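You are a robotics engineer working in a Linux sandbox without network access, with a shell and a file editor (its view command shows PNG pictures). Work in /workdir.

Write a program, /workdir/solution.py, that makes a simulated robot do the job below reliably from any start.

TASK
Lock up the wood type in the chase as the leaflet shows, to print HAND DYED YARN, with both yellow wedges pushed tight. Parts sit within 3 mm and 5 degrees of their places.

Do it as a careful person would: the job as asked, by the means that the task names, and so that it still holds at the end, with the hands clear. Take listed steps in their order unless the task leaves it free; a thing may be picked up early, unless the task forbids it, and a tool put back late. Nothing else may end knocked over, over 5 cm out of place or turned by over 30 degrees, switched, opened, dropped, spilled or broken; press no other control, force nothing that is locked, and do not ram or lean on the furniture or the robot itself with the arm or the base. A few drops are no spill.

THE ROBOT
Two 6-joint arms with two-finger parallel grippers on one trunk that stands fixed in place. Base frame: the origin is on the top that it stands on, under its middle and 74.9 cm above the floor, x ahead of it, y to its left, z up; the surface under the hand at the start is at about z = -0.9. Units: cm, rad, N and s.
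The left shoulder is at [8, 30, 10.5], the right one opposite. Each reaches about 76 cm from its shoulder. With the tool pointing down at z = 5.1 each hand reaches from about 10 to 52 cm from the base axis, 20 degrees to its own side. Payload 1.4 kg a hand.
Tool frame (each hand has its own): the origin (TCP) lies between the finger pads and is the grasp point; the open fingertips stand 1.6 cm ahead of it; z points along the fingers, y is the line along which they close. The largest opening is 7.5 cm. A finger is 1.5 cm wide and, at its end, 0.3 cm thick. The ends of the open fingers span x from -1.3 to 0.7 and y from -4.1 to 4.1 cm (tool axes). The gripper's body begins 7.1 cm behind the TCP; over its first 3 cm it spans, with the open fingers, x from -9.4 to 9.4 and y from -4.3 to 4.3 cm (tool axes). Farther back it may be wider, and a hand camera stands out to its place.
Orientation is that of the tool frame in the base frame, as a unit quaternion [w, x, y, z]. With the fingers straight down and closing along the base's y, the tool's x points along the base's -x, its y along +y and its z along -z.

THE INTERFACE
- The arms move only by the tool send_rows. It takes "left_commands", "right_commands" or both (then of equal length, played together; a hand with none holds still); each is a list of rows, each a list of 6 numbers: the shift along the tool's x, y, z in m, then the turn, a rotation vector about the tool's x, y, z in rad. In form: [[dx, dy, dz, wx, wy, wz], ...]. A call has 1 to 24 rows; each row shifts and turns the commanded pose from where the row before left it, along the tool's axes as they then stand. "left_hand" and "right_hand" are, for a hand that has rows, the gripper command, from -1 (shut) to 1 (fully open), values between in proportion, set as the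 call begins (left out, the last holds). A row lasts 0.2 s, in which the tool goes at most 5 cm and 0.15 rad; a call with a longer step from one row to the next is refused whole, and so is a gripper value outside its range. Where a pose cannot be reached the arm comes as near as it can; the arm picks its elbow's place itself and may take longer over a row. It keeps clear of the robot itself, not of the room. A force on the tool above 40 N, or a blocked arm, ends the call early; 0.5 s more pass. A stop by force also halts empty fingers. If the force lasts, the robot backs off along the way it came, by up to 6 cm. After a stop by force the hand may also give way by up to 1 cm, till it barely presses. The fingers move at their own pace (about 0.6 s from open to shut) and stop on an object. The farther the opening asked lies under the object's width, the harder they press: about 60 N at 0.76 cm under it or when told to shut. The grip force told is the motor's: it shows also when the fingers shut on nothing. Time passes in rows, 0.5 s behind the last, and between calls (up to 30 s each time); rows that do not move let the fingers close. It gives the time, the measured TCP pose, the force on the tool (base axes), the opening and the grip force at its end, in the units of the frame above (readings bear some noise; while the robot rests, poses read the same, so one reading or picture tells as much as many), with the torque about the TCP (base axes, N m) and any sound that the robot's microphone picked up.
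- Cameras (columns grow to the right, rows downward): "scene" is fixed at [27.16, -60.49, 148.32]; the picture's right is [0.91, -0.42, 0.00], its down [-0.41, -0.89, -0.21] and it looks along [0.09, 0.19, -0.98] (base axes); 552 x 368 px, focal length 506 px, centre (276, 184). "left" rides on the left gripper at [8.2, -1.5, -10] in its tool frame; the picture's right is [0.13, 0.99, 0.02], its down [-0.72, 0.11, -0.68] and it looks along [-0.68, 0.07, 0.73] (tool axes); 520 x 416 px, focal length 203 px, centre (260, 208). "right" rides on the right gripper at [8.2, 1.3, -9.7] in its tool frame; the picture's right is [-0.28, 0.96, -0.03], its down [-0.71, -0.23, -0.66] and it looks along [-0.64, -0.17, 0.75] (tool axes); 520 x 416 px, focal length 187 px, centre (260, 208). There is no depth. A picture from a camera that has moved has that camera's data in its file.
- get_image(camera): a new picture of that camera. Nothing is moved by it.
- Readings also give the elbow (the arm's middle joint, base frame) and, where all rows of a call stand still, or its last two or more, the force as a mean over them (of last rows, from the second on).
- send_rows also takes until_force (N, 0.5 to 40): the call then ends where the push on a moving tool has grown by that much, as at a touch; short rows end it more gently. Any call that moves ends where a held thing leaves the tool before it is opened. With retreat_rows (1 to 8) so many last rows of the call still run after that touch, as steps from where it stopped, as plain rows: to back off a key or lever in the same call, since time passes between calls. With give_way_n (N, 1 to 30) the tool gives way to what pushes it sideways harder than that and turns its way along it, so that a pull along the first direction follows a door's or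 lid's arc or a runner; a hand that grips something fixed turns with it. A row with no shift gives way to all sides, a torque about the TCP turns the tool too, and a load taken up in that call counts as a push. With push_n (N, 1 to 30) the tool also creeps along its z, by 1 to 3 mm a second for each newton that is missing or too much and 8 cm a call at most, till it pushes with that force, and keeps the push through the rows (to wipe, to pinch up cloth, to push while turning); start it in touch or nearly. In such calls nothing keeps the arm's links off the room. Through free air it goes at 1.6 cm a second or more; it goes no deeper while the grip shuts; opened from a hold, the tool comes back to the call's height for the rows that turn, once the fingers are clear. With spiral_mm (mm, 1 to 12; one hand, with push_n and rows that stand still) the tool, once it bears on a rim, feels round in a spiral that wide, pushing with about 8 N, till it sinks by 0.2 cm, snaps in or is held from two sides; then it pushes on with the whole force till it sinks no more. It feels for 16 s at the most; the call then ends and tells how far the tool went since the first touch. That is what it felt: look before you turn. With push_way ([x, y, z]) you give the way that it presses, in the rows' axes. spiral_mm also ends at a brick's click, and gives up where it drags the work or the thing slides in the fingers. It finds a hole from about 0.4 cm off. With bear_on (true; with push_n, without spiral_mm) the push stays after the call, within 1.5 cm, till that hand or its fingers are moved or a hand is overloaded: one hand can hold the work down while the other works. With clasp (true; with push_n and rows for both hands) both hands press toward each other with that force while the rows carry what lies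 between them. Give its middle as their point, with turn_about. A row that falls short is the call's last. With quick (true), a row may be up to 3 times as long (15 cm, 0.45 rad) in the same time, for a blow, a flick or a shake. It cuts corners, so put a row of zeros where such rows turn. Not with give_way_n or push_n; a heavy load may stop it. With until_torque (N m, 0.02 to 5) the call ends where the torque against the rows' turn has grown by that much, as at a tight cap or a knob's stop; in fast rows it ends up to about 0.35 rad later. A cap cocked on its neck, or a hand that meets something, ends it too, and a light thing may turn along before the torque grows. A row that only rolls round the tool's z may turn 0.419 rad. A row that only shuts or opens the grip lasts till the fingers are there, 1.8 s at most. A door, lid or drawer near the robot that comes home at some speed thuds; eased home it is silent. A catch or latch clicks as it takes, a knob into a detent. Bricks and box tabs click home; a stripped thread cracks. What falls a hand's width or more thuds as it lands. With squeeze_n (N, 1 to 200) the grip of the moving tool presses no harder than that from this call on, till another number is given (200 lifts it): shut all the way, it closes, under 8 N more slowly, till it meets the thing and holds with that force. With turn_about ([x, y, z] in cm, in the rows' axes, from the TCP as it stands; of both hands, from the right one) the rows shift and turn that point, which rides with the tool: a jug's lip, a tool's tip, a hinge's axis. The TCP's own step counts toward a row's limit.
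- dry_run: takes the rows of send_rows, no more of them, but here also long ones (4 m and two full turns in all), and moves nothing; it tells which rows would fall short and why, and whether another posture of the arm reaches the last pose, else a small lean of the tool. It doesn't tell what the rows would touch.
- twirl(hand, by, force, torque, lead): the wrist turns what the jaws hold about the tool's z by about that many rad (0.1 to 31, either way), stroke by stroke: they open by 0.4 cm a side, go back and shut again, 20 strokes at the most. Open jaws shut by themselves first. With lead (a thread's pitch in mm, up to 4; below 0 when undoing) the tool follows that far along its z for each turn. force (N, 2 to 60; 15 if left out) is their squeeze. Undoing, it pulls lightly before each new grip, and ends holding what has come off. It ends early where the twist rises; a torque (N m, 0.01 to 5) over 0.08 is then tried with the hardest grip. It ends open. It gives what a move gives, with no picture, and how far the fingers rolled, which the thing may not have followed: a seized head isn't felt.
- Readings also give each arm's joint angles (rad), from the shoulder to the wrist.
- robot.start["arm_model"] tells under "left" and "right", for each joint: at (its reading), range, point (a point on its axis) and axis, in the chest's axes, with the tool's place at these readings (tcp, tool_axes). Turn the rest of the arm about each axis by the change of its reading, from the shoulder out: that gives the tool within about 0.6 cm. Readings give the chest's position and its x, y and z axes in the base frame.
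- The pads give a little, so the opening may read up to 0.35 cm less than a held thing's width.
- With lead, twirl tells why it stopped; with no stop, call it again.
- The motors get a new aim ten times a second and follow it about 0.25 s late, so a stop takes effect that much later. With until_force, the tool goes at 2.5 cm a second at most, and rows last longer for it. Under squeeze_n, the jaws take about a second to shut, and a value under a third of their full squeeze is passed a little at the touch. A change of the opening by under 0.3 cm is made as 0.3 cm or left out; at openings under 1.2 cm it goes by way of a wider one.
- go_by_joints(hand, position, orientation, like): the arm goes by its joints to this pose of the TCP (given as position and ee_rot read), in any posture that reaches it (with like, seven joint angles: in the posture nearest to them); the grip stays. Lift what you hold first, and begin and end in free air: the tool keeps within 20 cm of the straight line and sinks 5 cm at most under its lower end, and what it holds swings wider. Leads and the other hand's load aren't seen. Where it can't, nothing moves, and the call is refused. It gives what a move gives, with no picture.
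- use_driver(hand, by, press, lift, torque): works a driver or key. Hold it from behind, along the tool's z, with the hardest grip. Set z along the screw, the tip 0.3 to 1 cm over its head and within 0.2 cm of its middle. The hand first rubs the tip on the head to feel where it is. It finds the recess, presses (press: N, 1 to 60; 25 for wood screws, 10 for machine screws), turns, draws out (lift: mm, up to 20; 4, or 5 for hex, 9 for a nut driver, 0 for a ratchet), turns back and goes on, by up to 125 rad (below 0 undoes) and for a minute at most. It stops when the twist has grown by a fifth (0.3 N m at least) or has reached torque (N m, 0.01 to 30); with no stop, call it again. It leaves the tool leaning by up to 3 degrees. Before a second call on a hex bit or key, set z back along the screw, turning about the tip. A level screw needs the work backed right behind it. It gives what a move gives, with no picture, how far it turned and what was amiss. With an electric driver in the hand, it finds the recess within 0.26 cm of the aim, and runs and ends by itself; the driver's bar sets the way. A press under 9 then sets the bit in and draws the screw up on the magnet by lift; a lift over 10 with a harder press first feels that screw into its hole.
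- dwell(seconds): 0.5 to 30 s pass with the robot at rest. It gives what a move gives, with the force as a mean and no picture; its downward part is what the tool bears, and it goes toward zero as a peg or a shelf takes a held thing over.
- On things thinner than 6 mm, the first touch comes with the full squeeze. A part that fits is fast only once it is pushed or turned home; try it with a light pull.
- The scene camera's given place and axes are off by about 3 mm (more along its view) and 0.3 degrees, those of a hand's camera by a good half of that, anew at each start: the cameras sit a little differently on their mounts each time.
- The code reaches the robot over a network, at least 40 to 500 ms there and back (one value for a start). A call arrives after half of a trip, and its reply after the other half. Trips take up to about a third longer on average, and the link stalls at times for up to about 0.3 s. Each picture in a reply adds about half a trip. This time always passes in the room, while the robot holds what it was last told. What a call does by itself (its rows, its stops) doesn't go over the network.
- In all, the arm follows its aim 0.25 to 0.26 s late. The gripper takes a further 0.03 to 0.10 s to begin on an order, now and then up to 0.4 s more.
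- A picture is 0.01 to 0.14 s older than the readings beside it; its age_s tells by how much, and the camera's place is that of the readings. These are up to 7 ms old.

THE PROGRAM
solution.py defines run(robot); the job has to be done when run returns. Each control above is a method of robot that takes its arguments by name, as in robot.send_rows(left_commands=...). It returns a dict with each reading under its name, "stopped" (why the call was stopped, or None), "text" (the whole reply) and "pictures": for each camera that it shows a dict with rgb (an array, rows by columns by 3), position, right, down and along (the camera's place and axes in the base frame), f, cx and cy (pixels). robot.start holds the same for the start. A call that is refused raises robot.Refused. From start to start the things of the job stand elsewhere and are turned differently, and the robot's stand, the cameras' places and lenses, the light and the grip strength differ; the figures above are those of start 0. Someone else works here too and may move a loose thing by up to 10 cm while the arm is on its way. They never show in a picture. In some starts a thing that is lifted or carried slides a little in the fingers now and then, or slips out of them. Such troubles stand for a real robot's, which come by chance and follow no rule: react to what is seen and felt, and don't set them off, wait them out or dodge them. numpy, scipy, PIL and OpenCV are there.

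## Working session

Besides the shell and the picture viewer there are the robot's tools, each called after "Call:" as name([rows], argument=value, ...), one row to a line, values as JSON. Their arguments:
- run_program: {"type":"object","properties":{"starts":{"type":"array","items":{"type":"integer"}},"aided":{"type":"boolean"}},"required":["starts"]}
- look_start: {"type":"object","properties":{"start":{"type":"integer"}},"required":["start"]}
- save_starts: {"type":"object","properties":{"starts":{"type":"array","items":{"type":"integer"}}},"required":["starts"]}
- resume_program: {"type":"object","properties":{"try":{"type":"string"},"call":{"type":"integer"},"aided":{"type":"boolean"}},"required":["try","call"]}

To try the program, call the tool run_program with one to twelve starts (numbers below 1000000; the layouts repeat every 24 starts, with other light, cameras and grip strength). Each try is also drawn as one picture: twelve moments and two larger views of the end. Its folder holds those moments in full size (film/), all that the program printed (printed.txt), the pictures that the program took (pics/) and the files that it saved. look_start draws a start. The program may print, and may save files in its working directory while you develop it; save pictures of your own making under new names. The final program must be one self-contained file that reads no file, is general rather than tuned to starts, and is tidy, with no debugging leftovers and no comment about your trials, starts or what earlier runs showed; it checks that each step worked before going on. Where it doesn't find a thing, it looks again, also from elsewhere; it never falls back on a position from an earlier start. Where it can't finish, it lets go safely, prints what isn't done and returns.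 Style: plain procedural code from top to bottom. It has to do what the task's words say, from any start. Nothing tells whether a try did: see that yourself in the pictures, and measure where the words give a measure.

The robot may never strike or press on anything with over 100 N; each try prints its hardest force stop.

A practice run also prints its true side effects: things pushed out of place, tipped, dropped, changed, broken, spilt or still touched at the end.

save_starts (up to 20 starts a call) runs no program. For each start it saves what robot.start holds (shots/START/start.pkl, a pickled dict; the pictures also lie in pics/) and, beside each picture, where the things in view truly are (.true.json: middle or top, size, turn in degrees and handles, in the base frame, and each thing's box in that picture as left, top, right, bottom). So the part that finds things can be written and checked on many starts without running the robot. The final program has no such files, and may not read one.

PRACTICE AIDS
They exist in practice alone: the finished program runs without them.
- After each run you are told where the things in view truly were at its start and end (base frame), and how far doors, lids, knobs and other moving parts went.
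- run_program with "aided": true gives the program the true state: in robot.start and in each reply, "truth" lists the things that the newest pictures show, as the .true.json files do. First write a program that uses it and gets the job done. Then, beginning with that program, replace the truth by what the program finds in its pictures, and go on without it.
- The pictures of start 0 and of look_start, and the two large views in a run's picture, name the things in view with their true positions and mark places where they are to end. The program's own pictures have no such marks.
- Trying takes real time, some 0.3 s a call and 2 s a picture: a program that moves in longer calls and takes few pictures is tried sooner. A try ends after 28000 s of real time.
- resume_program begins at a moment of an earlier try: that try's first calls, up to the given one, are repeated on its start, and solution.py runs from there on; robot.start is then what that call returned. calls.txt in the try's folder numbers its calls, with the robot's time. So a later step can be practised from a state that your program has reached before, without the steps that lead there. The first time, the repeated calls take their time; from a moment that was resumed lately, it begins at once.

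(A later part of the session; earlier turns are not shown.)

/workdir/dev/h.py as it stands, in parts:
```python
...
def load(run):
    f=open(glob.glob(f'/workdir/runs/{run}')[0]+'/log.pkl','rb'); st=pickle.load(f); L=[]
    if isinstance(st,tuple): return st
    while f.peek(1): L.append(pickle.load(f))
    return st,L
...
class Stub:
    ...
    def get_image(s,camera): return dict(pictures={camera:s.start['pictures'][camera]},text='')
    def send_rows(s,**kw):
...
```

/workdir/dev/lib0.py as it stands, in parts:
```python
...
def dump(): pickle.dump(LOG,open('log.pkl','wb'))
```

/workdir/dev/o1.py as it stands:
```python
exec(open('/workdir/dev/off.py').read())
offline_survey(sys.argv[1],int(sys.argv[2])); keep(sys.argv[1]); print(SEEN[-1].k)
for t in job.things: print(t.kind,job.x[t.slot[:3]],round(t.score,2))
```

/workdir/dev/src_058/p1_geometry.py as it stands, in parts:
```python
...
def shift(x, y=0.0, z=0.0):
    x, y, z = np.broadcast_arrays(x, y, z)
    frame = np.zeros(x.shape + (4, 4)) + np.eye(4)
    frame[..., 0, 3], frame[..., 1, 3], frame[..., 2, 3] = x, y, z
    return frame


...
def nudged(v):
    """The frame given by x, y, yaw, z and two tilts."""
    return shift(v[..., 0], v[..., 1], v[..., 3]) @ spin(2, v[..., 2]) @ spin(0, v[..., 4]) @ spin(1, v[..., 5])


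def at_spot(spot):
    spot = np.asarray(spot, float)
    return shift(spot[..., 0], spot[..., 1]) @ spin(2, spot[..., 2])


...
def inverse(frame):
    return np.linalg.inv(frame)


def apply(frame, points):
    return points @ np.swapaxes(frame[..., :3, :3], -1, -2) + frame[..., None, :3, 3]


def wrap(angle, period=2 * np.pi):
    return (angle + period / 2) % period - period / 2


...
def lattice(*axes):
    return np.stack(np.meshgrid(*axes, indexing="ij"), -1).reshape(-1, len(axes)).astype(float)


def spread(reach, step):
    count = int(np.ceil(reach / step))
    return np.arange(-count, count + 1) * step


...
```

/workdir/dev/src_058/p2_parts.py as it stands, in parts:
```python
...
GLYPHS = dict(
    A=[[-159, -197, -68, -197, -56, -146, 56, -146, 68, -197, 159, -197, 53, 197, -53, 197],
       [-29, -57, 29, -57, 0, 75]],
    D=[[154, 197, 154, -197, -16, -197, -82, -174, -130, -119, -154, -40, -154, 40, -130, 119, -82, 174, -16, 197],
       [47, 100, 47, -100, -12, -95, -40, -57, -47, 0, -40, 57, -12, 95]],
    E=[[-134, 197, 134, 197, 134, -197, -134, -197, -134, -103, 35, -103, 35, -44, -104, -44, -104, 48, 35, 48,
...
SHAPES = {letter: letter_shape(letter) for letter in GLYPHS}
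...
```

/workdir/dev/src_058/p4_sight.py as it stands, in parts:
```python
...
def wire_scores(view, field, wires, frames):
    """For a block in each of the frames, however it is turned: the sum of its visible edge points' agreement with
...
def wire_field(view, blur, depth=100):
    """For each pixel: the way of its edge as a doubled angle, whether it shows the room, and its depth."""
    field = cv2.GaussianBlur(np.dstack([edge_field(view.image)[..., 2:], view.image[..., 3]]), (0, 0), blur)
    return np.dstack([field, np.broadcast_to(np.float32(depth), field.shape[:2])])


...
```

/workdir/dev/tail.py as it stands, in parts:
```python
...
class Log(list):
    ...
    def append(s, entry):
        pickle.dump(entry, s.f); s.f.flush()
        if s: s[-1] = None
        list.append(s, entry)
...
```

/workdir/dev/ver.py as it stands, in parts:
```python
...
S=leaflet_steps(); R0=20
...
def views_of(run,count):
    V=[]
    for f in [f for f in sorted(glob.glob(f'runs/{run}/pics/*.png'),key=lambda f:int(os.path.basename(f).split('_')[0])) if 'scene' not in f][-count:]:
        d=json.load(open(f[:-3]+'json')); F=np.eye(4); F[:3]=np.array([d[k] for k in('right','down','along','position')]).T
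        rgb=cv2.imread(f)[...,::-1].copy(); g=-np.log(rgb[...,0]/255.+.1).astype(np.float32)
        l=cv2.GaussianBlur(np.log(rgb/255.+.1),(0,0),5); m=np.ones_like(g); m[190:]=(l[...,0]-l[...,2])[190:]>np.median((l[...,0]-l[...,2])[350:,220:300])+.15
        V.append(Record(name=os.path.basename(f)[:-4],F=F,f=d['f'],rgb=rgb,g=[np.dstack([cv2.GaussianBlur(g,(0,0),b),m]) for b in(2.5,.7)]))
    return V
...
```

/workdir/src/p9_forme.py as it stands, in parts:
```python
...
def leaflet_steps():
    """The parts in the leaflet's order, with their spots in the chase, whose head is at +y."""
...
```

View /workdir/v/b.png

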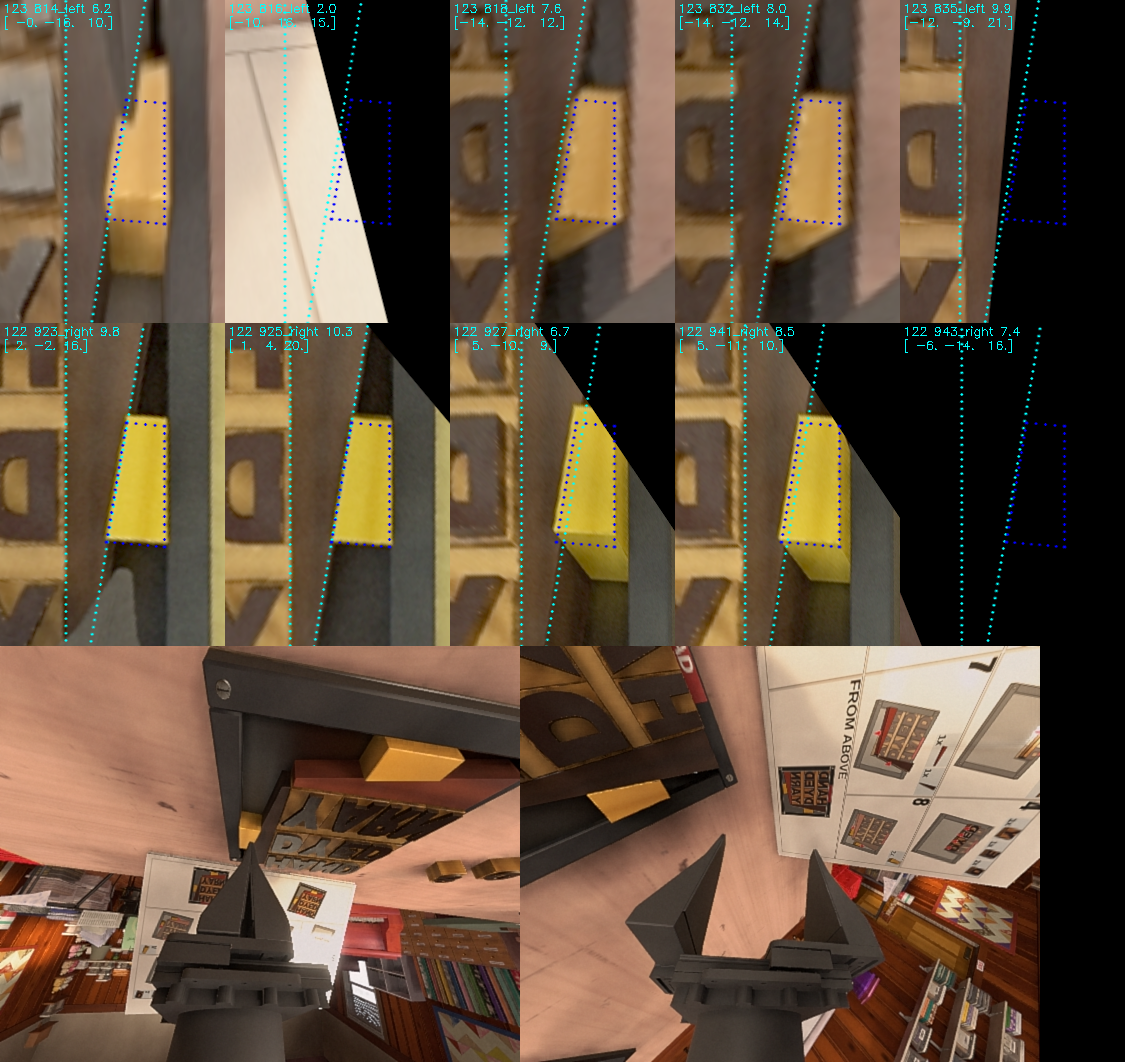

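View /workdir/v/a.png

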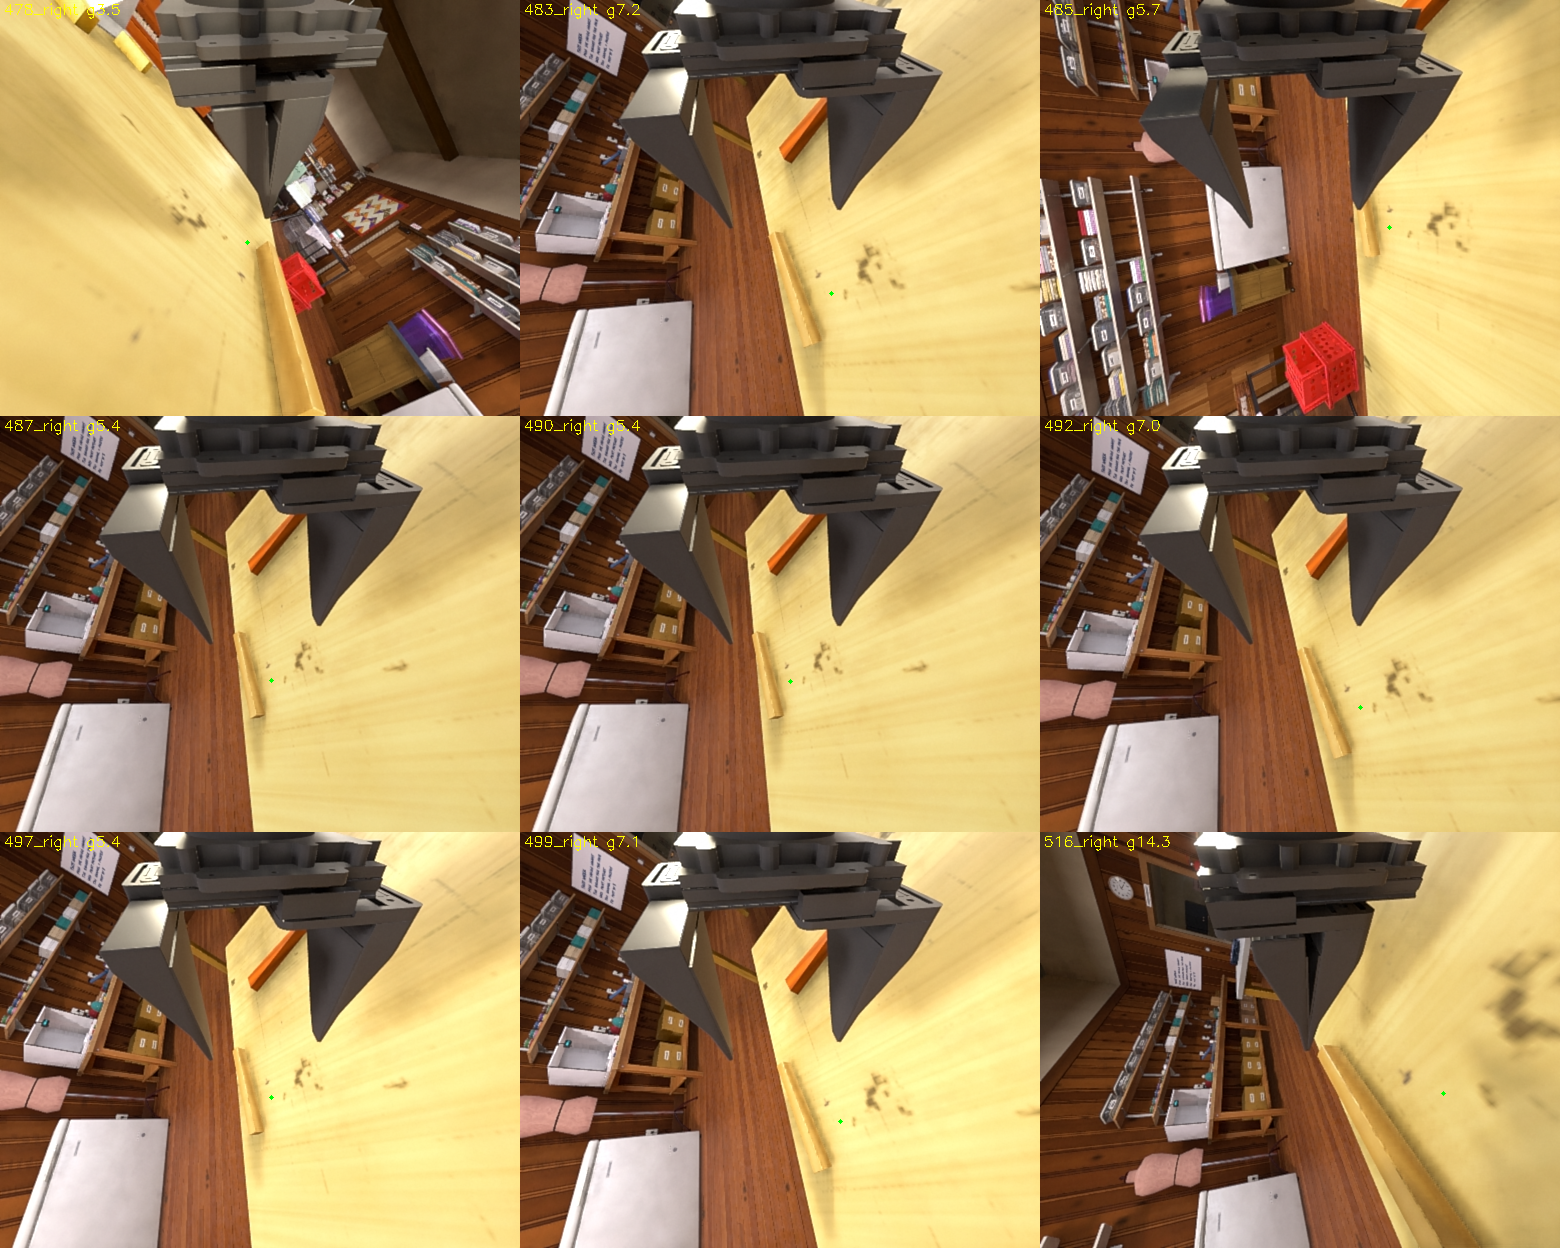

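```bash
cd /workdir && pkill -f dev/o1.py; cat > dev/wfit.py <<'EOF'
# wedge poses from the last views, each registered on the glyphs near it
__name__='x'; exec(open('/workdir/dev/ver.py').read())
camera_frame=lambda v,*a:v.frame
for run in sys.argv[1:]:
    V=views_of(run,5); F=pickle.load(open(f'v/ver_{run}.pkl','rb'))
    for v,(_,M,sc) in zip(V,F): v.M,v.score=M,sc
    b=max(V,key=lambda v:v.score); W=np.vstack([np.concatenate([apply(at_spot(s.spot),SHAPES[s.kind].all_wires[len(SHAPES[s.kind].wires):,0])[:,None],SHAPES[s.kind].all_wires[len(SHAPES[s.kind].wires):,1:]],1) for s in S if s.kind in GLYPHS])
    rng=np.random.default_rng(0)
    for v in V:
        v.image=np.dstack([np.log(v.rgb/255.+.12),v.g[0][...,1]]).astype(np.float32); v.centre=np.array([259.5,207.5]); v.frame=np.eye(4)
        Ms=np.array([v.M]+[inverse(v.F)@o.F@o.M for o in V if o.score>5 and o.name[-4:]==v.name[-4:]])
        for blur,steps in((2.5,[.5,.35,.25]),(1.4,[.2,.15,.1]),(.7,[.1,.07,.05,.04,.03,.02])):
            v.field=wire_field(v,blur)
            for st in steps:
                T=np.concatenate([Ms,v.M[None],np.tile(Ms,(1500//len(Ms),1,1))@shift(2,0,2)@nudged(rng.normal(0,st*np.array([1,1,.08,1,.08,.08]),(1500//len(Ms)*len(Ms),6)))@shift(-2,0,-2)])
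                a,c=wire_scores(v,v.field,W,T); s=a/(c+25); Ms=T[np.argsort(-s)[:10]]
        v.M,v.q=Ms[0],s.max(); v.field=wire_field(v,.8)
    out=[]
    for s,views in((S[-2],V),(S[-1],V[-2:])):
        views=[v for v in views if v.q>.3]; w=SHAPES['wedge'].wires; w=w[w[:,0,2]>2]
        P=lattice(spread(.9,.05),spread(.3,.05),[0],np.arange(0,.9,.05) if s is S[-2] else [0],[0],[0]); T=at_spot(s.spot)@nudged(P)
        a,c=sum(np.array(wire_scores(v,v.field,w,v.M@T)) for v in views); k=(a/(c+3)).argmax(); out.append((P[k,[0,1,3]],round(float((a/(c+3))[k]),2)))
    print(run,np.array([v.q for v in V]),'side',*out[0],'foot',*out[1],flush=True)
EOF
(python dev/wfit.py 067_start121 067_start122 067_start123 067_start124 067_start125 & python dev/wfit.py 067_start126 067_start128 067_start129 067_start130 064_start117; wait) | sort
```

```text
064_start117 [0.52 0.46 0.52 0.54 0.4 ] side [ 0.05 -0.1   0.15] 0.53 foot [-0.2  -0.05  0.  ] 0.47
067_start121 [0.45 0.37 0.42 0.43 0.42] side [0.   0.   0.05] 0.47 foot [-0.25  0.    0.  ] 0.49
067_start122 [0.51 0.51 0.4  0.42 0.46] side [ 0.1  -0.05  0.1 ] 0.55 foot [-0.15 -0.05  0.  ] 0.46
067_start123 [0.36 0.36 0.48 0.47 0.51] side [ 0.05 -0.05  0.1 ] 0.45 foot [-0.4   0.05  0.  ] 0.49
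067_start124 [0.46 0.46 0.52 0.53 0.55] side [-0.2  0.   0.2] 0.56 foot [0.1 0.1 0. ] 0.49
067_start125 [0.39 0.4  0.46 0.47 0.42] side [-0.1   0.05  0.2 ] 0.55 foot [-0.25  0.    0.  ] 0.52
067_start126 [0.39 0.46 0.46 0.46 0.43] side [-0.1   0.    0.15] 0.53 foot [-0.25  0.1   0.  ] 0.45
067_start128 [0.43 0.46 0.48 0.48 0.51] side [-0.05  0.    0.2 ] 0.48 foot [0.1 0.1 0. ] 0.46
067_start129 [0.36 0.38 0.42 0.42 0.4 ] side [-0.25  0.    0.1 ] 0.47 foot [0.1 0.  0. ] 0.44
067_start130 [0.42 0.42 0.47 0.48 0.39] side [-0.2   0.05  0.2 ] 0.49 foot [-0.15  0.    0.  ] 0.52
```

```bash
cd /workdir && cmp solution.py dev/solution_067.py.txt && echo same; sed -n 1,25p solution.py; echo ...; grep -n -i -E "open\(|pickle|truth|note\(|LOG|imwrite|imread|start [0-9]|trial run|debug|earlier run" solution.py | head; echo; grep -n "print(" solution.py; echo; grep -n -E "(^|\s)# " solution.py | grep -v -- "-----" | cut -c1-190
```

```text
same
"""Locks up wood type in a chase, to print HAND DYED YARN.

The hand cameras find the parts. One Kalman filter keeps the parts' places together with the errors of the
arms, so that every picture also calibrates the arm that took it. Each part is set down a little off its place,
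pushed home with the fingertips and checked by sight, in the leaflet's order.

Units are cm, rad and N. A frame is a 4 x 4 matrix, a spot is (x, y, yaw).
"""
from itertools import islice
from types import SimpleNamespace as Record

import cv2
import numpy as np
from scipy.spatial import KDTree
from scipy.spatial.distance import cdist
from scipy.spatial.transform import Rotation

job = Record()


class Trouble(Exception):
    """A move has not worked; it may be tried again."""


class GiveUp(Exception):
...
240:# Mixtures of the logarithmic colours in which a part stands out from the chase's floor.
243:# Bounds on a part's logarithmic colour: red, red - green, green - blue, and red and red - blue against the table's.
438:def log_colours(rgb):
439:    """The logarithms of a picture's colours, with what is nearly burnt out by the sun drawn apart."""
441:    return np.log(colours + 0.12) + 0.6 * np.exp((colours.min(2, keepdims=True) - 1) / 0.06)
445:    """A picture made ready: the logarithms of its colours and, as a fourth channel, where it shows the room."""
448:    colours = log_colours(view.rgb)

1314:    best.lead, best.outline = best.score - max(rivals, default=0), footprint(best.kind, best.spot)
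1319:def footprint(kind, spot, margin=0):
1335:    taken = [footprint(thing.kind, job.x[thing.slot[:3]]) for thing in known] + FEET + job.phantoms
1338:              if not any(overlap(footprint(kinds[0], spot_of(near)), other) for other in taken)]
1345:            find.score -= 0.1 * any(overlap(footprint(find.kind, find.spot, 0.5), other, 0.01) for other in taken)
1356:        rivals = [thing for thing in job.things if overlap(find.outline, footprint(thing.kind, job.x[thing.slot[:3]]))]
1937:    outline, side, share = footprint(thing.kind, spot_of(frame)), around.astype(int), around % 1
2308:    corners = footprint(thing.kind, spot_of(frame))
2674:            job.phantoms.append(footprint(thing.kind, job.x[thing.slot[:3]]))
2737:        print("Giving up:", reason)
2745:            print(f"Not done: part {number} ({step.kind}) is not in its place.")
2747:            print(f"Not done: part {number} (wedge) is not tight.")

131:# The mirrored glyphs as seen from above: x, y pairs in 0.1 mm, first the outline, then the hole.
219:# The spare letters, O and S, may be of other sizes than the rest.
236:# On the chase's dark floor only the top of the dark taper shows.
240:# Mixtures of the logarithmic colours in which a part stands out from the chase's floor.
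243:# Bounds on a part's logarithmic colour: red, red - green, green - blue, and red and red - blue against the table's.
250:LINES = ["DNAH", "DEYD", "NRAY"]  # the words, mirrored as type is
399:GRAIN = 5  # pixels per cm of a picture that is flattened onto a level plane
400:BRIGHTNESS = np.float32([0.86, 0.37, -0.55])  # blue counts against it, which cancels white glare
401:CONTRAST = np.float32(2 * np.eye(3) - 2 / 3 + 1 / 9)  # weighs changes of hue above changes of light
871:    room[:, :3] += 2 * np.maximum(room[:, :3] - 0.6, 0)  # near the shoulder the arm strays less from its aim
879:STIFFNESS = np.array([8000, 8000, 8000, 3000, 1000, 1000])  # N cm / rad
1235:    tint[1] += np.interp(colour[1], [-0.05, 0.05], [0, 0.1])  # where even green burns out, red has done so before
1344:            # the shadow or the side of another thing can pass for a part
1394:            if sticks and lacking(find.kind) <= 0:  # in hard light one stick may look like another
1691:        # A tilted hand's camera is low, and shows less well where the part sits between the fingers.
1823:    # A wedge that is squeezed hard by its slanting sides may shoot out.
1950:    # If the fingers slide along the edge, the part goes nearly square to it.
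2278:SNUG, TIGHT = 4, 16  # the forces on the wedges
2327:    awkward[lead < -1] = np.inf  # the fingertips would pass over the part
2534:        # On its side a plain block may pass for an upright one, or for another of its family.
2624:            step.doubted = True  # a part that sat badly in the fingers may not lie as it is thought to
2743:        # Strips and tapers show poorly in the full chase, but the wedges get home only if they are home too.
```

```bash
cd /workdir; cat > solution.py <<'EOF'
import json
def run(robot):
    r = robot.get_image(camera="scene")
    json.dump(r["truth"], open("truth.json", "w"), default=lambda a: a.tolist())
    for t in r["truth"]:
        if any(k in t["name"] for k in ("chase", "wedge", "taper")):
            print(t["name"], t["centre"], t["yaw"], t["size"], t["foot_top_z"])
EOF
tail -2 runs/067_start123/calls.txt
```

```text
777 2054.4 s send_rows
778 2056.5 s send_rows
```

Call:
resume_program(try="067_start123", call=778, aided=true)

```text
start 123: the program ran to its end; ended at 2057 s after 1 calls; force stops 0; side effects: none; picture: runs/069_start123/film.png
truly, at the start (base frame, cm): iron chase middle [34.3, -0.2, 0.4], turned -93.0 degrees; letter d block middle [48.2, 32.9, 0.7], turned 130.0 degrees; letter n block middle [53.4, 27.2, 0.7], turned -103.0 degrees; letter a block middle [35.5, -30.0, 0.7], turned 102.0 degrees; letter h block middle [42.3, -16.8, 0.7], turned 76.0 degrees; furniture strip middle [23.0, -37.0, 0.5], turned -152.0 degrees; letter d block middle [16.1, -5.5, 0.7], turned 109.0 degrees; letter e block middle [25.6, 18.6, 0.7], turned -103.0 degrees; letter y block middle [49.8, 17.7, 0.7], turned -51.0 degrees; letter d block middle [36.9, 16.9, 0.7], turned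 141.0 degrees; furniture strip middle [25.1, -22.7, 0.5], turned 168.0 degrees; letter n block middle [40.9, -22.7, 0.7], turned -105.0 degrees; letter r block middle [33.5, -20.2, 0.7], turned -106.0 degrees; letter a block middle [30.7, 28.9, 0.7], turned -172.0 degrees; letter y block middle [18.2, 13.0, 0.7], turned 38.0 degrees; dark taper stick middle [41.6, -40.9, 0.5], turned 8.0 degrees
truly, at the end (base frame, cm): iron chase middle [34.3, -0.2, 0.4], turned -93.0 degrees; letter d block middle [35.9, -3.6, 1.3], turned -93.0 degrees; letter n block middle [30.8, 7.0, 1.3], turned -93.0 degrees; letter a block middle [41.6, -0.4, 1.3], turned -93.0 degrees; letter h block middle [41.4, -3.9, 1.3], turned 87.0 degrees; furniture strip middle [33.4, 1.7, 1.0], turned -93.0 degrees; letter d block middle [36.4, 6.7, 1.3], turned -93.0 degrees; letter e block middle [36.2, 3.5, 1.3], turned -93.0 degrees; letter y block middle [30.4, -3.1, 1.3], turned -93.0 degrees; letter d block middle [41.9, 6.4, 1.3], turned -93.0 degrees; furniture strip middle [38.9, 1.4, 1.0], turned -93.0 degrees; letter n block middle [41.8, 3.1, 1.3], turned -93.0 degrees; letter r block middle [30.7, 3.9, 1.3], turned -93.0 degrees; letter a block middle [30.5, 0.6, 1.3], turned -93.0 degrees; letter y block middle [36.1, 0.0, 1.3], turned -93.0 degrees; dark taper stick middle [35.8, -6.9, 1.0], turned -3.0 degrees
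iron chase [34.3, -0.2, 0.4] -93.0 [20.8, 22.4, 1.8] [-0.5, 1.3]
dark taper stick [35.8, -6.9, 1.0] -3.0 [15.2, 3.2, 1.8] [0.1, 1.9]
```

```bash
cd /workdir && cp dev/solution_067.py.txt solution.py && ls -d runs/* | tail -2
```

```text
runs/067_start130
runs/069_start123
```

```bash
cd /workdir && cat > solution.py <<'EOF'
def run(robot):
    seen = set()
    for x, y in ((18, 6), (18, -2), (24, -6), (32, 2)):
        try:
            robot.go_by_joints(hand="left", position=[x, y, 14], orientation=[0, 0.38, 0.925, 0])
        except robot.Refused as e:
            print("refused", str(e)[:80])
        for camera in ("left", "scene"):
            for t in robot.get_image(camera=camera)["truth"]:
                if any(k in t["name"] for k in ("chase", "wedge", "taper")):
                    seen.add(str((t["name"], t["centre"], t["yaw"], t["size"], t["foot_top_z"])))
    print("\n".join(sorted(seen)))
EOF
```

```text
(no output)
```

Call:
resume_program(try="067_start123", call=778, aided=true)

```text
start 123: the program ran to its end; ended at 2065 s after 12 calls; force stops 0; side effects: none; picture: runs/070_start123/film.png
truly, at the start (base frame, cm): iron chase middle [34.3, -0.2, 0.4], turned -93.0 degrees; letter d block middle [48.2, 32.9, 0.7], turned 130.0 degrees; letter n block middle [53.4, 27.2, 0.7], turned -103.0 degrees; letter a block middle [35.5, -30.0, 0.7], turned 102.0 degrees; letter h block middle [42.3, -16.8, 0.7], turned 76.0 degrees; furniture strip middle [23.0, -37.0, 0.5], turned -152.0 degrees; letter d block middle [16.1, -5.5, 0.7], turned 109.0 degrees; letter e block middle [25.6, 18.6, 0.7], turned -103.0 degrees; letter y block middle [49.8, 17.7, 0.7], turned -51.0 degrees; letter d block middle [36.9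, 16.9, 0.7], turned 141.0 degrees; furniture strip middle [25.1, -22.7, 0.5], turned 168.0 degrees; letter n block middle [40.9, -22.7, 0.7], turned -105.0 degrees; letter r block middle [33.5, -20.2, 0.7], turned -106.0 degrees; letter a block middle [30.7, 28.9, 0.7], turned -172.0 degrees; letter y block middle [18.2, 13.0, 0.7], turned 38.0 degrees; dark taper stick middle [41.6, -40.9, 0.5], turned 8.0 degrees
truly, at the end (base frame, cm): iron chase middle [34.3, -0.2, 0.4], turned -93.0 degrees; letter d block middle [35.9, -3.6, 1.3], turned -93.0 degrees; letter n block middle [30.8, 7.0, 1.3], turned -93.0 degrees; letter a block middle [41.6, -0.4, 1.3], turned -93.0 degrees; letter h block middle [41.4, -3.9, 1.3], turned 87.0 degrees; furniture strip middle [33.4, 1.7, 1.0], turned -93.0 degrees; letter d block middle [36.4, 6.7, 1.3], turned -93.0 degrees; letter e block middle [36.2, 3.5, 1.3], turned -93.0 degrees; letter y block middle [30.4, -3.1, 1.3], turned -93.0 degrees; letter d block middle [41.9, 6.4, 1.3], turned -93.0 degrees; furniture strip middle [38.9, 1.4, 1.0], turned -93.0 degrees; letter n block middle [41.8, 3.1, 1.3], turned -93.0 degrees; letter r block middle [30.7, 3.9, 1.3], turned -93.0 degrees; letter a block middle [30.5, 0.6, 1.3], turned -93.0 degrees; letter y block middle [36.1, 0.0, 1.3], turned -93.0 degrees; dark taper stick middle [35.8, -6.9, 1.0], turned -3.0 degrees
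refused it found no way there; nothing moved
refused it found no way there; nothing moved
('dark taper stick', [35.8, -6.9, 1.0], -3.0, [15.2, 3.2, 1.8], [0.1, 1.9])
('iron chase', [34.3, -0.2, 0.4], -93.0, [20.8, 22.4, 1.8], [-0.5, 1.3])
```

```bash
cd /workdir && cp dev/solution_067.py.txt solution.py && cat > /tmp/t9.py <<'EOF'
exec(open('/workdir/dev/h.py').read())
d=sorted(glob.glob('/workdir/runs/*_start123'))[-1]
T=[eval(l) for l in open(d+'/printed.txt') if l.startswith('(')]
S=leaflet_steps()
P=np.array([[41.9,6.4],[41.8,3.1],[41.6,-.4],[41.4,-3.9],[38.9,1.4],[36.4,6.7],[36.2,3.5],[36.1,0],[35.9,-3.6],[33.4,1.7],[30.8,7],[30.7,3.9],[30.5,.6],[30.4,-3.1],[34.3,-.2]])@[1,1j]
Q=np.array([s.spot[:2] for s in S[:14]]+[[0,0]])@[1,1j]
a,b=np.linalg.lstsq(np.c_[Q,np.ones(15)],P,rcond=None)[0]; print('size',abs(a),'yaw',np.degrees(np.angle(a)),'worst',abs(a*Q+b-P).max())
for n,c,yaw,size,z in T:
    if 'chase' in n: continue
    s=min(S[14:],key=lambda s:abs(a*complex(*s.spot[:2])+b-complex(*c[:2]))+9*(s.kind[0]!=n[0])); o=(complex(*c[:2])-a*complex(*s.spot[:2])-b)/a*abs(a)
    print(n,s.spot,'off',np.round([o.real,o.imag],2),'yaw',round(wrap(yaw-np.degrees(np.angle(a)+s.spot[2]),180),1),z)
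EOF
python /tmp/t9.py; cmp solution.py dev/solution_067.py.txt && python -c "import ast;ast.parse(open('solution.py').read());print('final restored')"; wc -l solution.py
```

```text
size 1.0185757384053744 yaw -92.70098695295576 worst 0.0561744670669161
dark taper stick [ 6.48  1.84 -1.57] off [ 0.01 -0.01] yaw -0.3 [0.1, 1.9]
final restored
2747 solution.py
```

```bash
cd /workdir && tail -22 runs/067_start123/calls.txt | tr '\n' ';'; python - <<'EOF'
import cv2,glob,numpy as np
F=sorted(glob.glob('/workdir/runs/070_start123/pics/*.png'),key=lambda f:int(f.split('/')[-1].split('_')[0]))[-8:]
I=[cv2.resize(cv2.imread(f),(390,290)) for f in F]
cv2.imwrite('/workdir/v/a.png',np.vstack([np.hstack(I[0::2]),np.hstack(I[1::2])]))
EOF
```

```text
757 2006.8 s get_image;758 2011.8 s send_rows;759 2012.1 s get_image;760 2014.7 s send_rows;761 2017.8 s send_rows;762 2020.8 s send_rows;763 2022.5 s send_rows;764 2024.1 s send_rows;765 2025.8 s send_rows;766 2027.5 s send_rows;767 2029.1 s send_rows;768 2030.8 s send_rows;769 2032.5 s send_rows;770 2034.1 s send_rows;771 2036.4 s send_rows;772 2039.7 s send_rows;773 2040.0 s get_image;774 2044.5 s send_rows;775 2048.3 s send_rows;776 2048.7 s get_image;777 2054.4 s send_rows;778 2056.5 s send_rows;
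```

View /workdir/v/a.png

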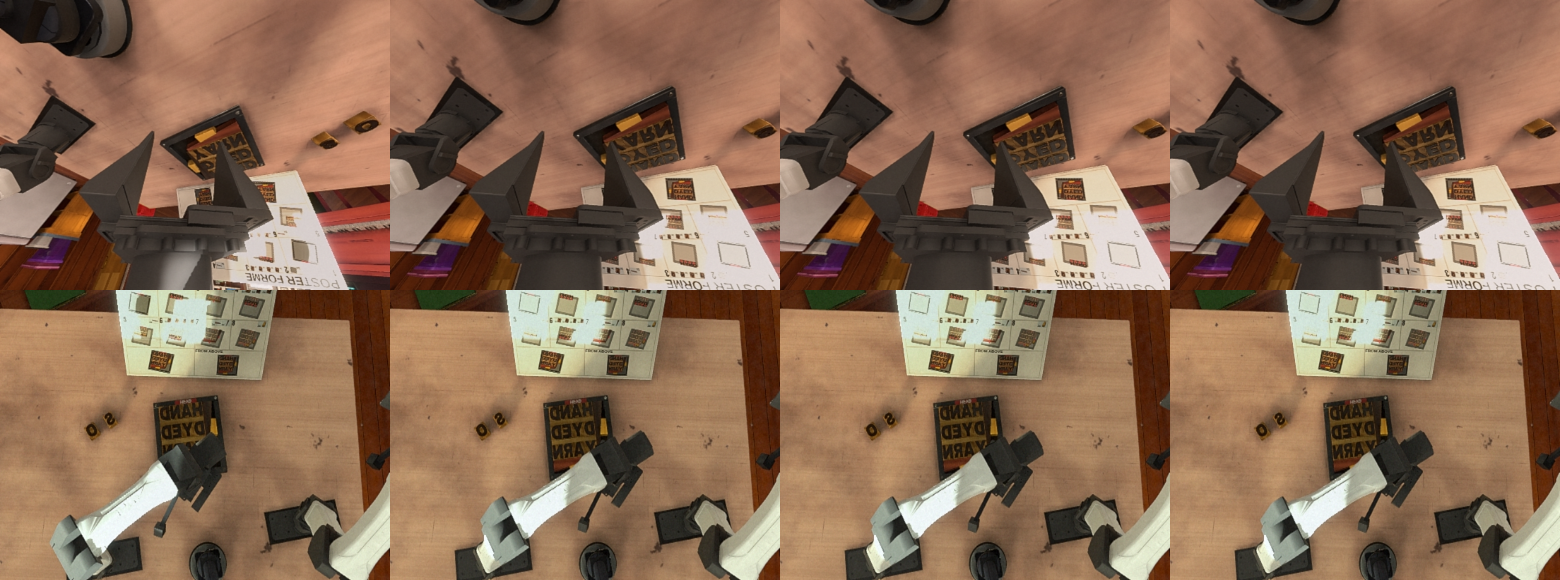

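```bash
cd /workdir && cat > solution.py <<'EOF'
def run(robot):
    seen = set()
    robot.go_by_joints(hand="left", position=[18, 6, 14], orientation=[0, 0.38, 0.925, 0])
    robot.go_by_joints(hand="left", position=[18, -2, 14], orientation=[0, 0.38, 0.925, 0])
    for rows in ([[0, 0, 0, 0, 0.1, 0]] * 2, [[0, 0, 0, 0, 0.1, 0]] * 2, [[0, 0, 0, 0, 0, 0.3]], [[0, 0, 0, 0, 0, -0.3]] * 2,
                 [[0, 0, 0, 0, 0, -0.3]], [[0, 0, 0, 0, 0, -0.3]], [[0, 0, 0, 0, 0, -0.3]]):
        robot.send_rows(left_commands=rows)
        for t in robot.get_image(camera="left")["truth"]:
            if any(k in t["name"] for k in ("chase", "wedge", "taper")):
                seen.add(str((t["name"], t["centre"], t["yaw"], t["size"], t["foot_top_z"])))
    print("\n".join(sorted(seen)))
EOF
```

```text
(no output)
```

Call:
resume_program(try="067_start123", call=778, aided=true)

```text
start 123: the program ran to its end; ended at 2071 s after 16 calls; force stops 0; side effects: none; picture: runs/071_start123/film.png
truly, at the start (base frame, cm): iron chase middle [34.3, -0.2, 0.4], turned -93.0 degrees; letter d block middle [48.2, 32.9, 0.7], turned 130.0 degrees; letter n block middle [53.4, 27.2, 0.7], turned -103.0 degrees; letter a block middle [35.5, -30.0, 0.7], turned 102.0 degrees; letter h block middle [42.3, -16.8, 0.7], turned 76.0 degrees; furniture strip middle [23.0, -37.0, 0.5], turned -152.0 degrees; letter d block middle [16.1, -5.5, 0.7], turned 109.0 degrees; letter e block middle [25.6, 18.6, 0.7], turned -103.0 degrees; letter y block middle [49.8, 17.7, 0.7], turned -51.0 degrees; letter d block middle [36.9, 16.9, 0.7], turned 141.0 degrees; furniture strip middle [25.1, -22.7, 0.5], turned 168.0 degrees; letter n block middle [40.9, -22.7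, 0.7], turned -105.0 degrees; letter r block middle [33.5, -20.2, 0.7], turned -106.0 degrees; letter a block middle [30.7, 28.9, 0.7], turned -172.0 degrees; letter y block middle [18.2, 13.0, 0.7], turned 38.0 degrees; dark taper stick middle [41.6, -40.9, 0.5], turned 8.0 degrees
truly, at the end (base frame, cm): iron chase middle [34.3, -0.2, 0.4], turned -93.0 degrees; letter d block middle [35.9, -3.6, 1.3], turned -93.0 degrees; letter n block middle [30.8, 7.0, 1.3], turned -93.0 degrees; letter a block middle [41.6, -0.4, 1.3], turned -93.0 degrees; letter h block middle [41.4, -3.9, 1.3], turned 87.0 degrees; furniture strip middle [33.4, 1.7, 1.0], turned -93.0 degrees; letter d block middle [36.4, 6.7, 1.3], turned -93.0 degrees; letter e block middle [36.2, 3.5, 1.3], turned -93.0 degrees; letter y block middle [30.4, -3.1, 1.3], turned -93.0 degrees; letter d block middle [41.9, 6.4, 1.3], turned -93.0 degrees; furniture strip middle [38.9, 1.4, 1.0], turned -93.0 degrees; letter n block middle [41.8, 3.1, 1.3], turned -93.0 degrees; letter r block middle [30.7, 3.9, 1.3], turned -93.0 degrees; letter a block middle [30.5, 0.6, 1.3], turned -93.0 degrees; letter y block middle [36.1, 0.0, 1.3], turned -93.0 degrees; dark taper stick middle [35.8, -6.9, 1.0], turned -3.0 degrees
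('dark taper stick', [35.8, -6.9, 1.0], -3.0, [15.2, 3.2, 1.8], [0.1, 1.9])
('iron chase', [34.3, -0.2, 0.4], -93.0, [20.8, 22.4, 1.8], [-0.5, 1.3])
```

```bash
cd /workdir && cp dev/solution_067.py.txt solution.py && python /tmp/t9.py; cmp solution.py dev/solution_067.py.txt && echo 'final restored' && wc -l solution.py
```

```text
size 1.0185757384053744 yaw -92.70098695295576 worst 0.0561744670669161
dark taper stick [ 6.48  1.84 -1.57] off [ 0.01 -0.01] yaw -0.3 [0.1, 1.9]
final restored
2747 solution.py
```

```bash
cd /workdir && python - <<'EOF'
import cv2,glob,numpy as np
F=sorted(glob.glob('/workdir/runs/071_start123/pics/*.png'),key=lambda f:int(f.split('/')[-1].split('_')[0]))[-8:]
I=[cv2.resize(cv2.imread(f),(390,290)) for f in F]
cv2.imwrite('/workdir/v/a.png',np.vstack([np.hstack(I[:4]),np.hstack(I[4:])])); print([f.split('/')[-1] for f in F])
EOF
```

```text
Traceback (most recent call last):
  File "<stdin>", line 4, in <module>
ValueError: all the input array dimensions except for the concatenation axis must match exactly, but along dimension 1, the array at index 0 has size 1560 and the array at index 1 has size 1170
```

View /workdir/v/a.png

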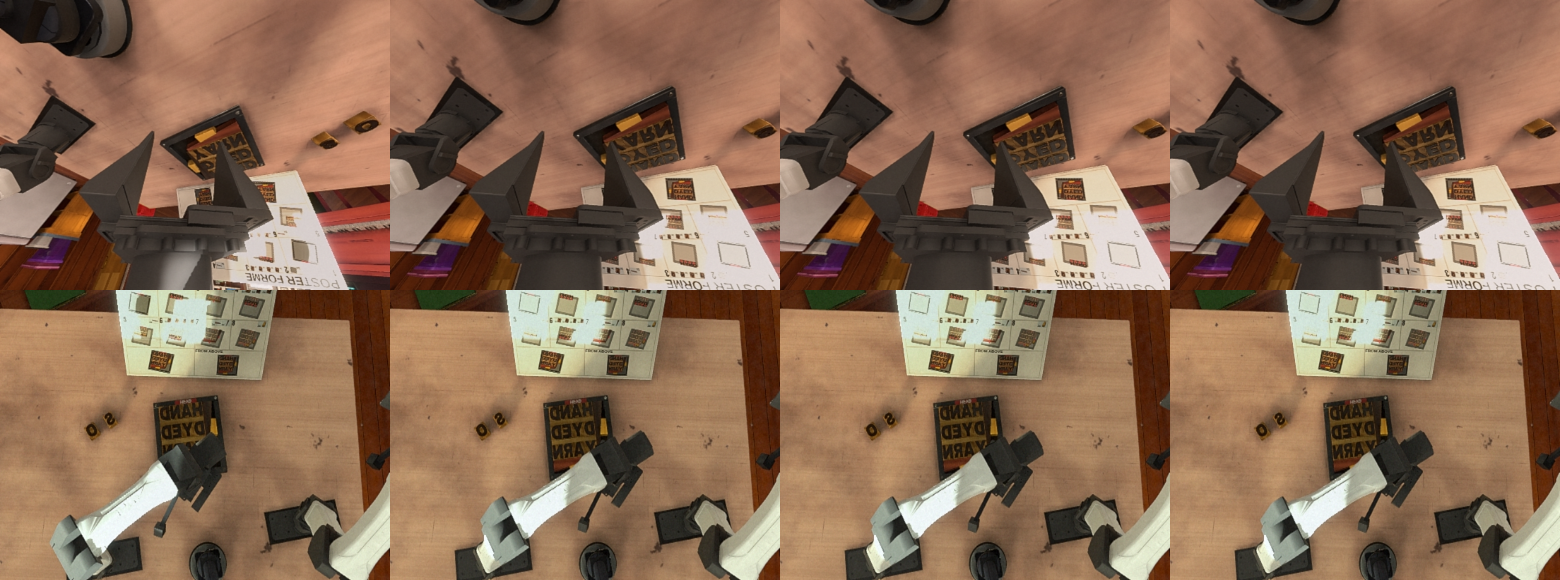

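```bash
cd /workdir && cmp solution.py dev/solution_067.py.txt && echo SAME && wc -l solution.py && python -m pyflakes solution.py; python -c "import ast;ast.parse(open('/workdir/solution.py').read());print('parses')"; grep -nE "open\(|truth|pickle|imwrite|\.save\(|np\.load" solution.py | head; ls -t tries 2>/dev/null | head -20; ls
```

```text
SAME
2747 solution.py
parses
cache
dev
mont.py
pics
runs
shots
solution.py
src
src_021
src_024
start0
up.py
v
python3.13: No module named pyflakes
```

```bash
cd /workdir && ls -t runs | head -16; ls -t /tmp/*.py | head -8; echo; cat /tmp/t9.py; echo ------; d=$(ls -td runs/* | head -1); ls $d; echo; head -c 5000 $d/printed.txt; echo; ls -t dev | head; echo; tail -12 runs/067_start123/calls.txt | cut -c1-220
```

```text
071_start123
070_start123
069_start123
067_start121
067_start122
067_start130
067_start123
067_start125
067_start124
067_start129
067_start128
067_start126
067_start127
066_start116
064_start116
064_start111
/tmp/t9.py
/tmp/t5.py
/tmp/t8.py
/tmp/e5.py
/tmp/m116.py
/tmp/t7.py
/tmp/e4.py
/tmp/t6.py

exec(open('/workdir/dev/h.py').read())
d=sorted(glob.glob('/workdir/runs/*_start123'))[-1]
T=[eval(l) for l in open(d+'/printed.txt') if l.startswith('(')]
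S=leaflet_steps()
P=np.array([[41.9,6.4],[41.8,3.1],[41.6,-.4],[41.4,-3.9],[38.9,1.4],[36.4,6.7],[36.2,3.5],[36.1,0],[35.9,-3.6],[33.4,1.7],[30.8,7],[30.7,3.9],[30.5,.6],[30.4,-3.1],[34.3,-.2]])@[1,1j]
Q=np.array([s.spot[:2] for s in S[:14]]+[[0,0]])@[1,1j]
a,b=np.linalg.lstsq(np.c_[Q,np.ones(15)],P,rcond=None)[0]; print('size',abs(a),'yaw',np.degrees(np.angle(a)),'worst',abs(a*Q+b-P).max())
for n,c,yaw,size,z in T:
    if 'chase' in n: continue
    s=min(S[14:],key=lambda s:abs(a*complex(*s.spot[:2])+b-complex(*c[:2]))+9*(s.kind[0]!=n[0])); o=(complex(*c[:2])-a*complex(*s.spot[:2])-b)/a*abs(a)
    print(n,s.spot,'off',np.round([o.real,o.imag],2),'yaw',round(wrap(yaw-np.degrees(np.angle(a)+s.spot[2]),180),1),z)
------
calls.txt
film
film.png
pics
printed.txt
solution.py

('dark taper stick', [35.8, -6.9, 1.0], -3.0, [15.2, 3.2, 1.8], [0.1, 1.9])
('iron chase', [34.3, -0.2, 0.4], -93.0, [20.8, 22.4, 1.8], [-0.5, 1.3])

wfit.py
solution_067.py.txt
lean_test.py
lean_set.py
solution_061.py.txt
o3.py
o2.py
o1.py
off.py
near.py

767 2029.1 s send_rows
768 2030.8 s send_rows
769 2032.5 s send_rows
770 2034.1 s send_rows
771 2036.4 s send_rows
772 2039.7 s send_rows
773 2040.0 s get_image
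774 2044.5 s send_rows
775 2048.3 s send_rows
776 2048.7 s get_image
777 2054.4 s send_rows
778 2056.5 s send_rows
```

```bash
cd /workdir && cat dev/wfit.py; d=$(ls -td runs/* | head -1); find $d -name "*.py*" | head; 
```

```text
# wedge poses from the last views, each registered on the glyphs near it
__name__='x'; exec(open('/workdir/dev/ver.py').read())
camera_frame=lambda v,*a:v.frame
for run in sys.argv[1:]:
    V=views_of(run,5); F=pickle.load(open(f'v/ver_{run}.pkl','rb'))
    for v,(_,M,sc) in zip(V,F): v.M,v.score=M,sc
    b=max(V,key=lambda v:v.score); W=np.vstack([np.concatenate([apply(at_spot(s.spot),SHAPES[s.kind].all_wires[len(SHAPES[s.kind].wires):,0])[:,None],SHAPES[s.kind].all_wires[len(SHAPES[s.kind].wires):,1:]],1) for s in S if s.kind in GLYPHS])
    rng=np.random.default_rng(0)
    for v in V:
        v.image=np.dstack([np.log(v.rgb/255.+.12),v.g[0][...,1]]).astype(np.float32); v.centre=np.array([259.5,207.5]); v.frame=np.eye(4)
        Ms=np.array([v.M]+[inverse(v.F)@o.F@o.M for o in V if o.score>5 and o.name[-4:]==v.name[-4:]])
        for blur,steps in((2.5,[.5,.35,.25]),(1.4,[.2,.15,.1]),(.7,[.1,.07,.05,.04,.03,.02])):
            v.field=wire_field(v,blur)
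            for st in steps:
                T=np.concatenate([Ms,v.M[None],np.tile(Ms,(1500//len(Ms),1,1))@shift(2,0,2)@nudged(rng.normal(0,st*np.array([1,1,.08,1,.08,.08]),(1500//len(Ms)*len(Ms),6)))@shift(-2,0,-2)])
                a,c=wire_scores(v,v.field,W,T); s=a/(c+25); Ms=T[np.argsort(-s)[:10]]
        v.M,v.q=Ms[0],s.max(); v.field=wire_field(v,.8)
    out=[]
    for s,views in((S[-2],V),(S[-1],V[-2:])):
        views=[v for v in views if v.q>.3]; w=SHAPES['wedge'].wires; w=w[w[:,0,2]>2]
        P=lattice(spread(.9,.05),spread(.3,.05),[0],np.arange(0,.9,.05) if s is S[-2] else [0],[0],[0]); T=at_spot(s.spot)@nudged(P)
        a,c=sum(np.array(wire_scores(v,v.field,w,v.M@T)) for v in views); k=(a/(c+3)).argmax(); out.append((P[k,[0,1,3]],round(float((a/(c+3))[k]),2)))
    print(run,np.array([v.q for v in V]),'side',*out[0],'foot',*out[1],flush=True)
runs/071_start123/solution.py
```

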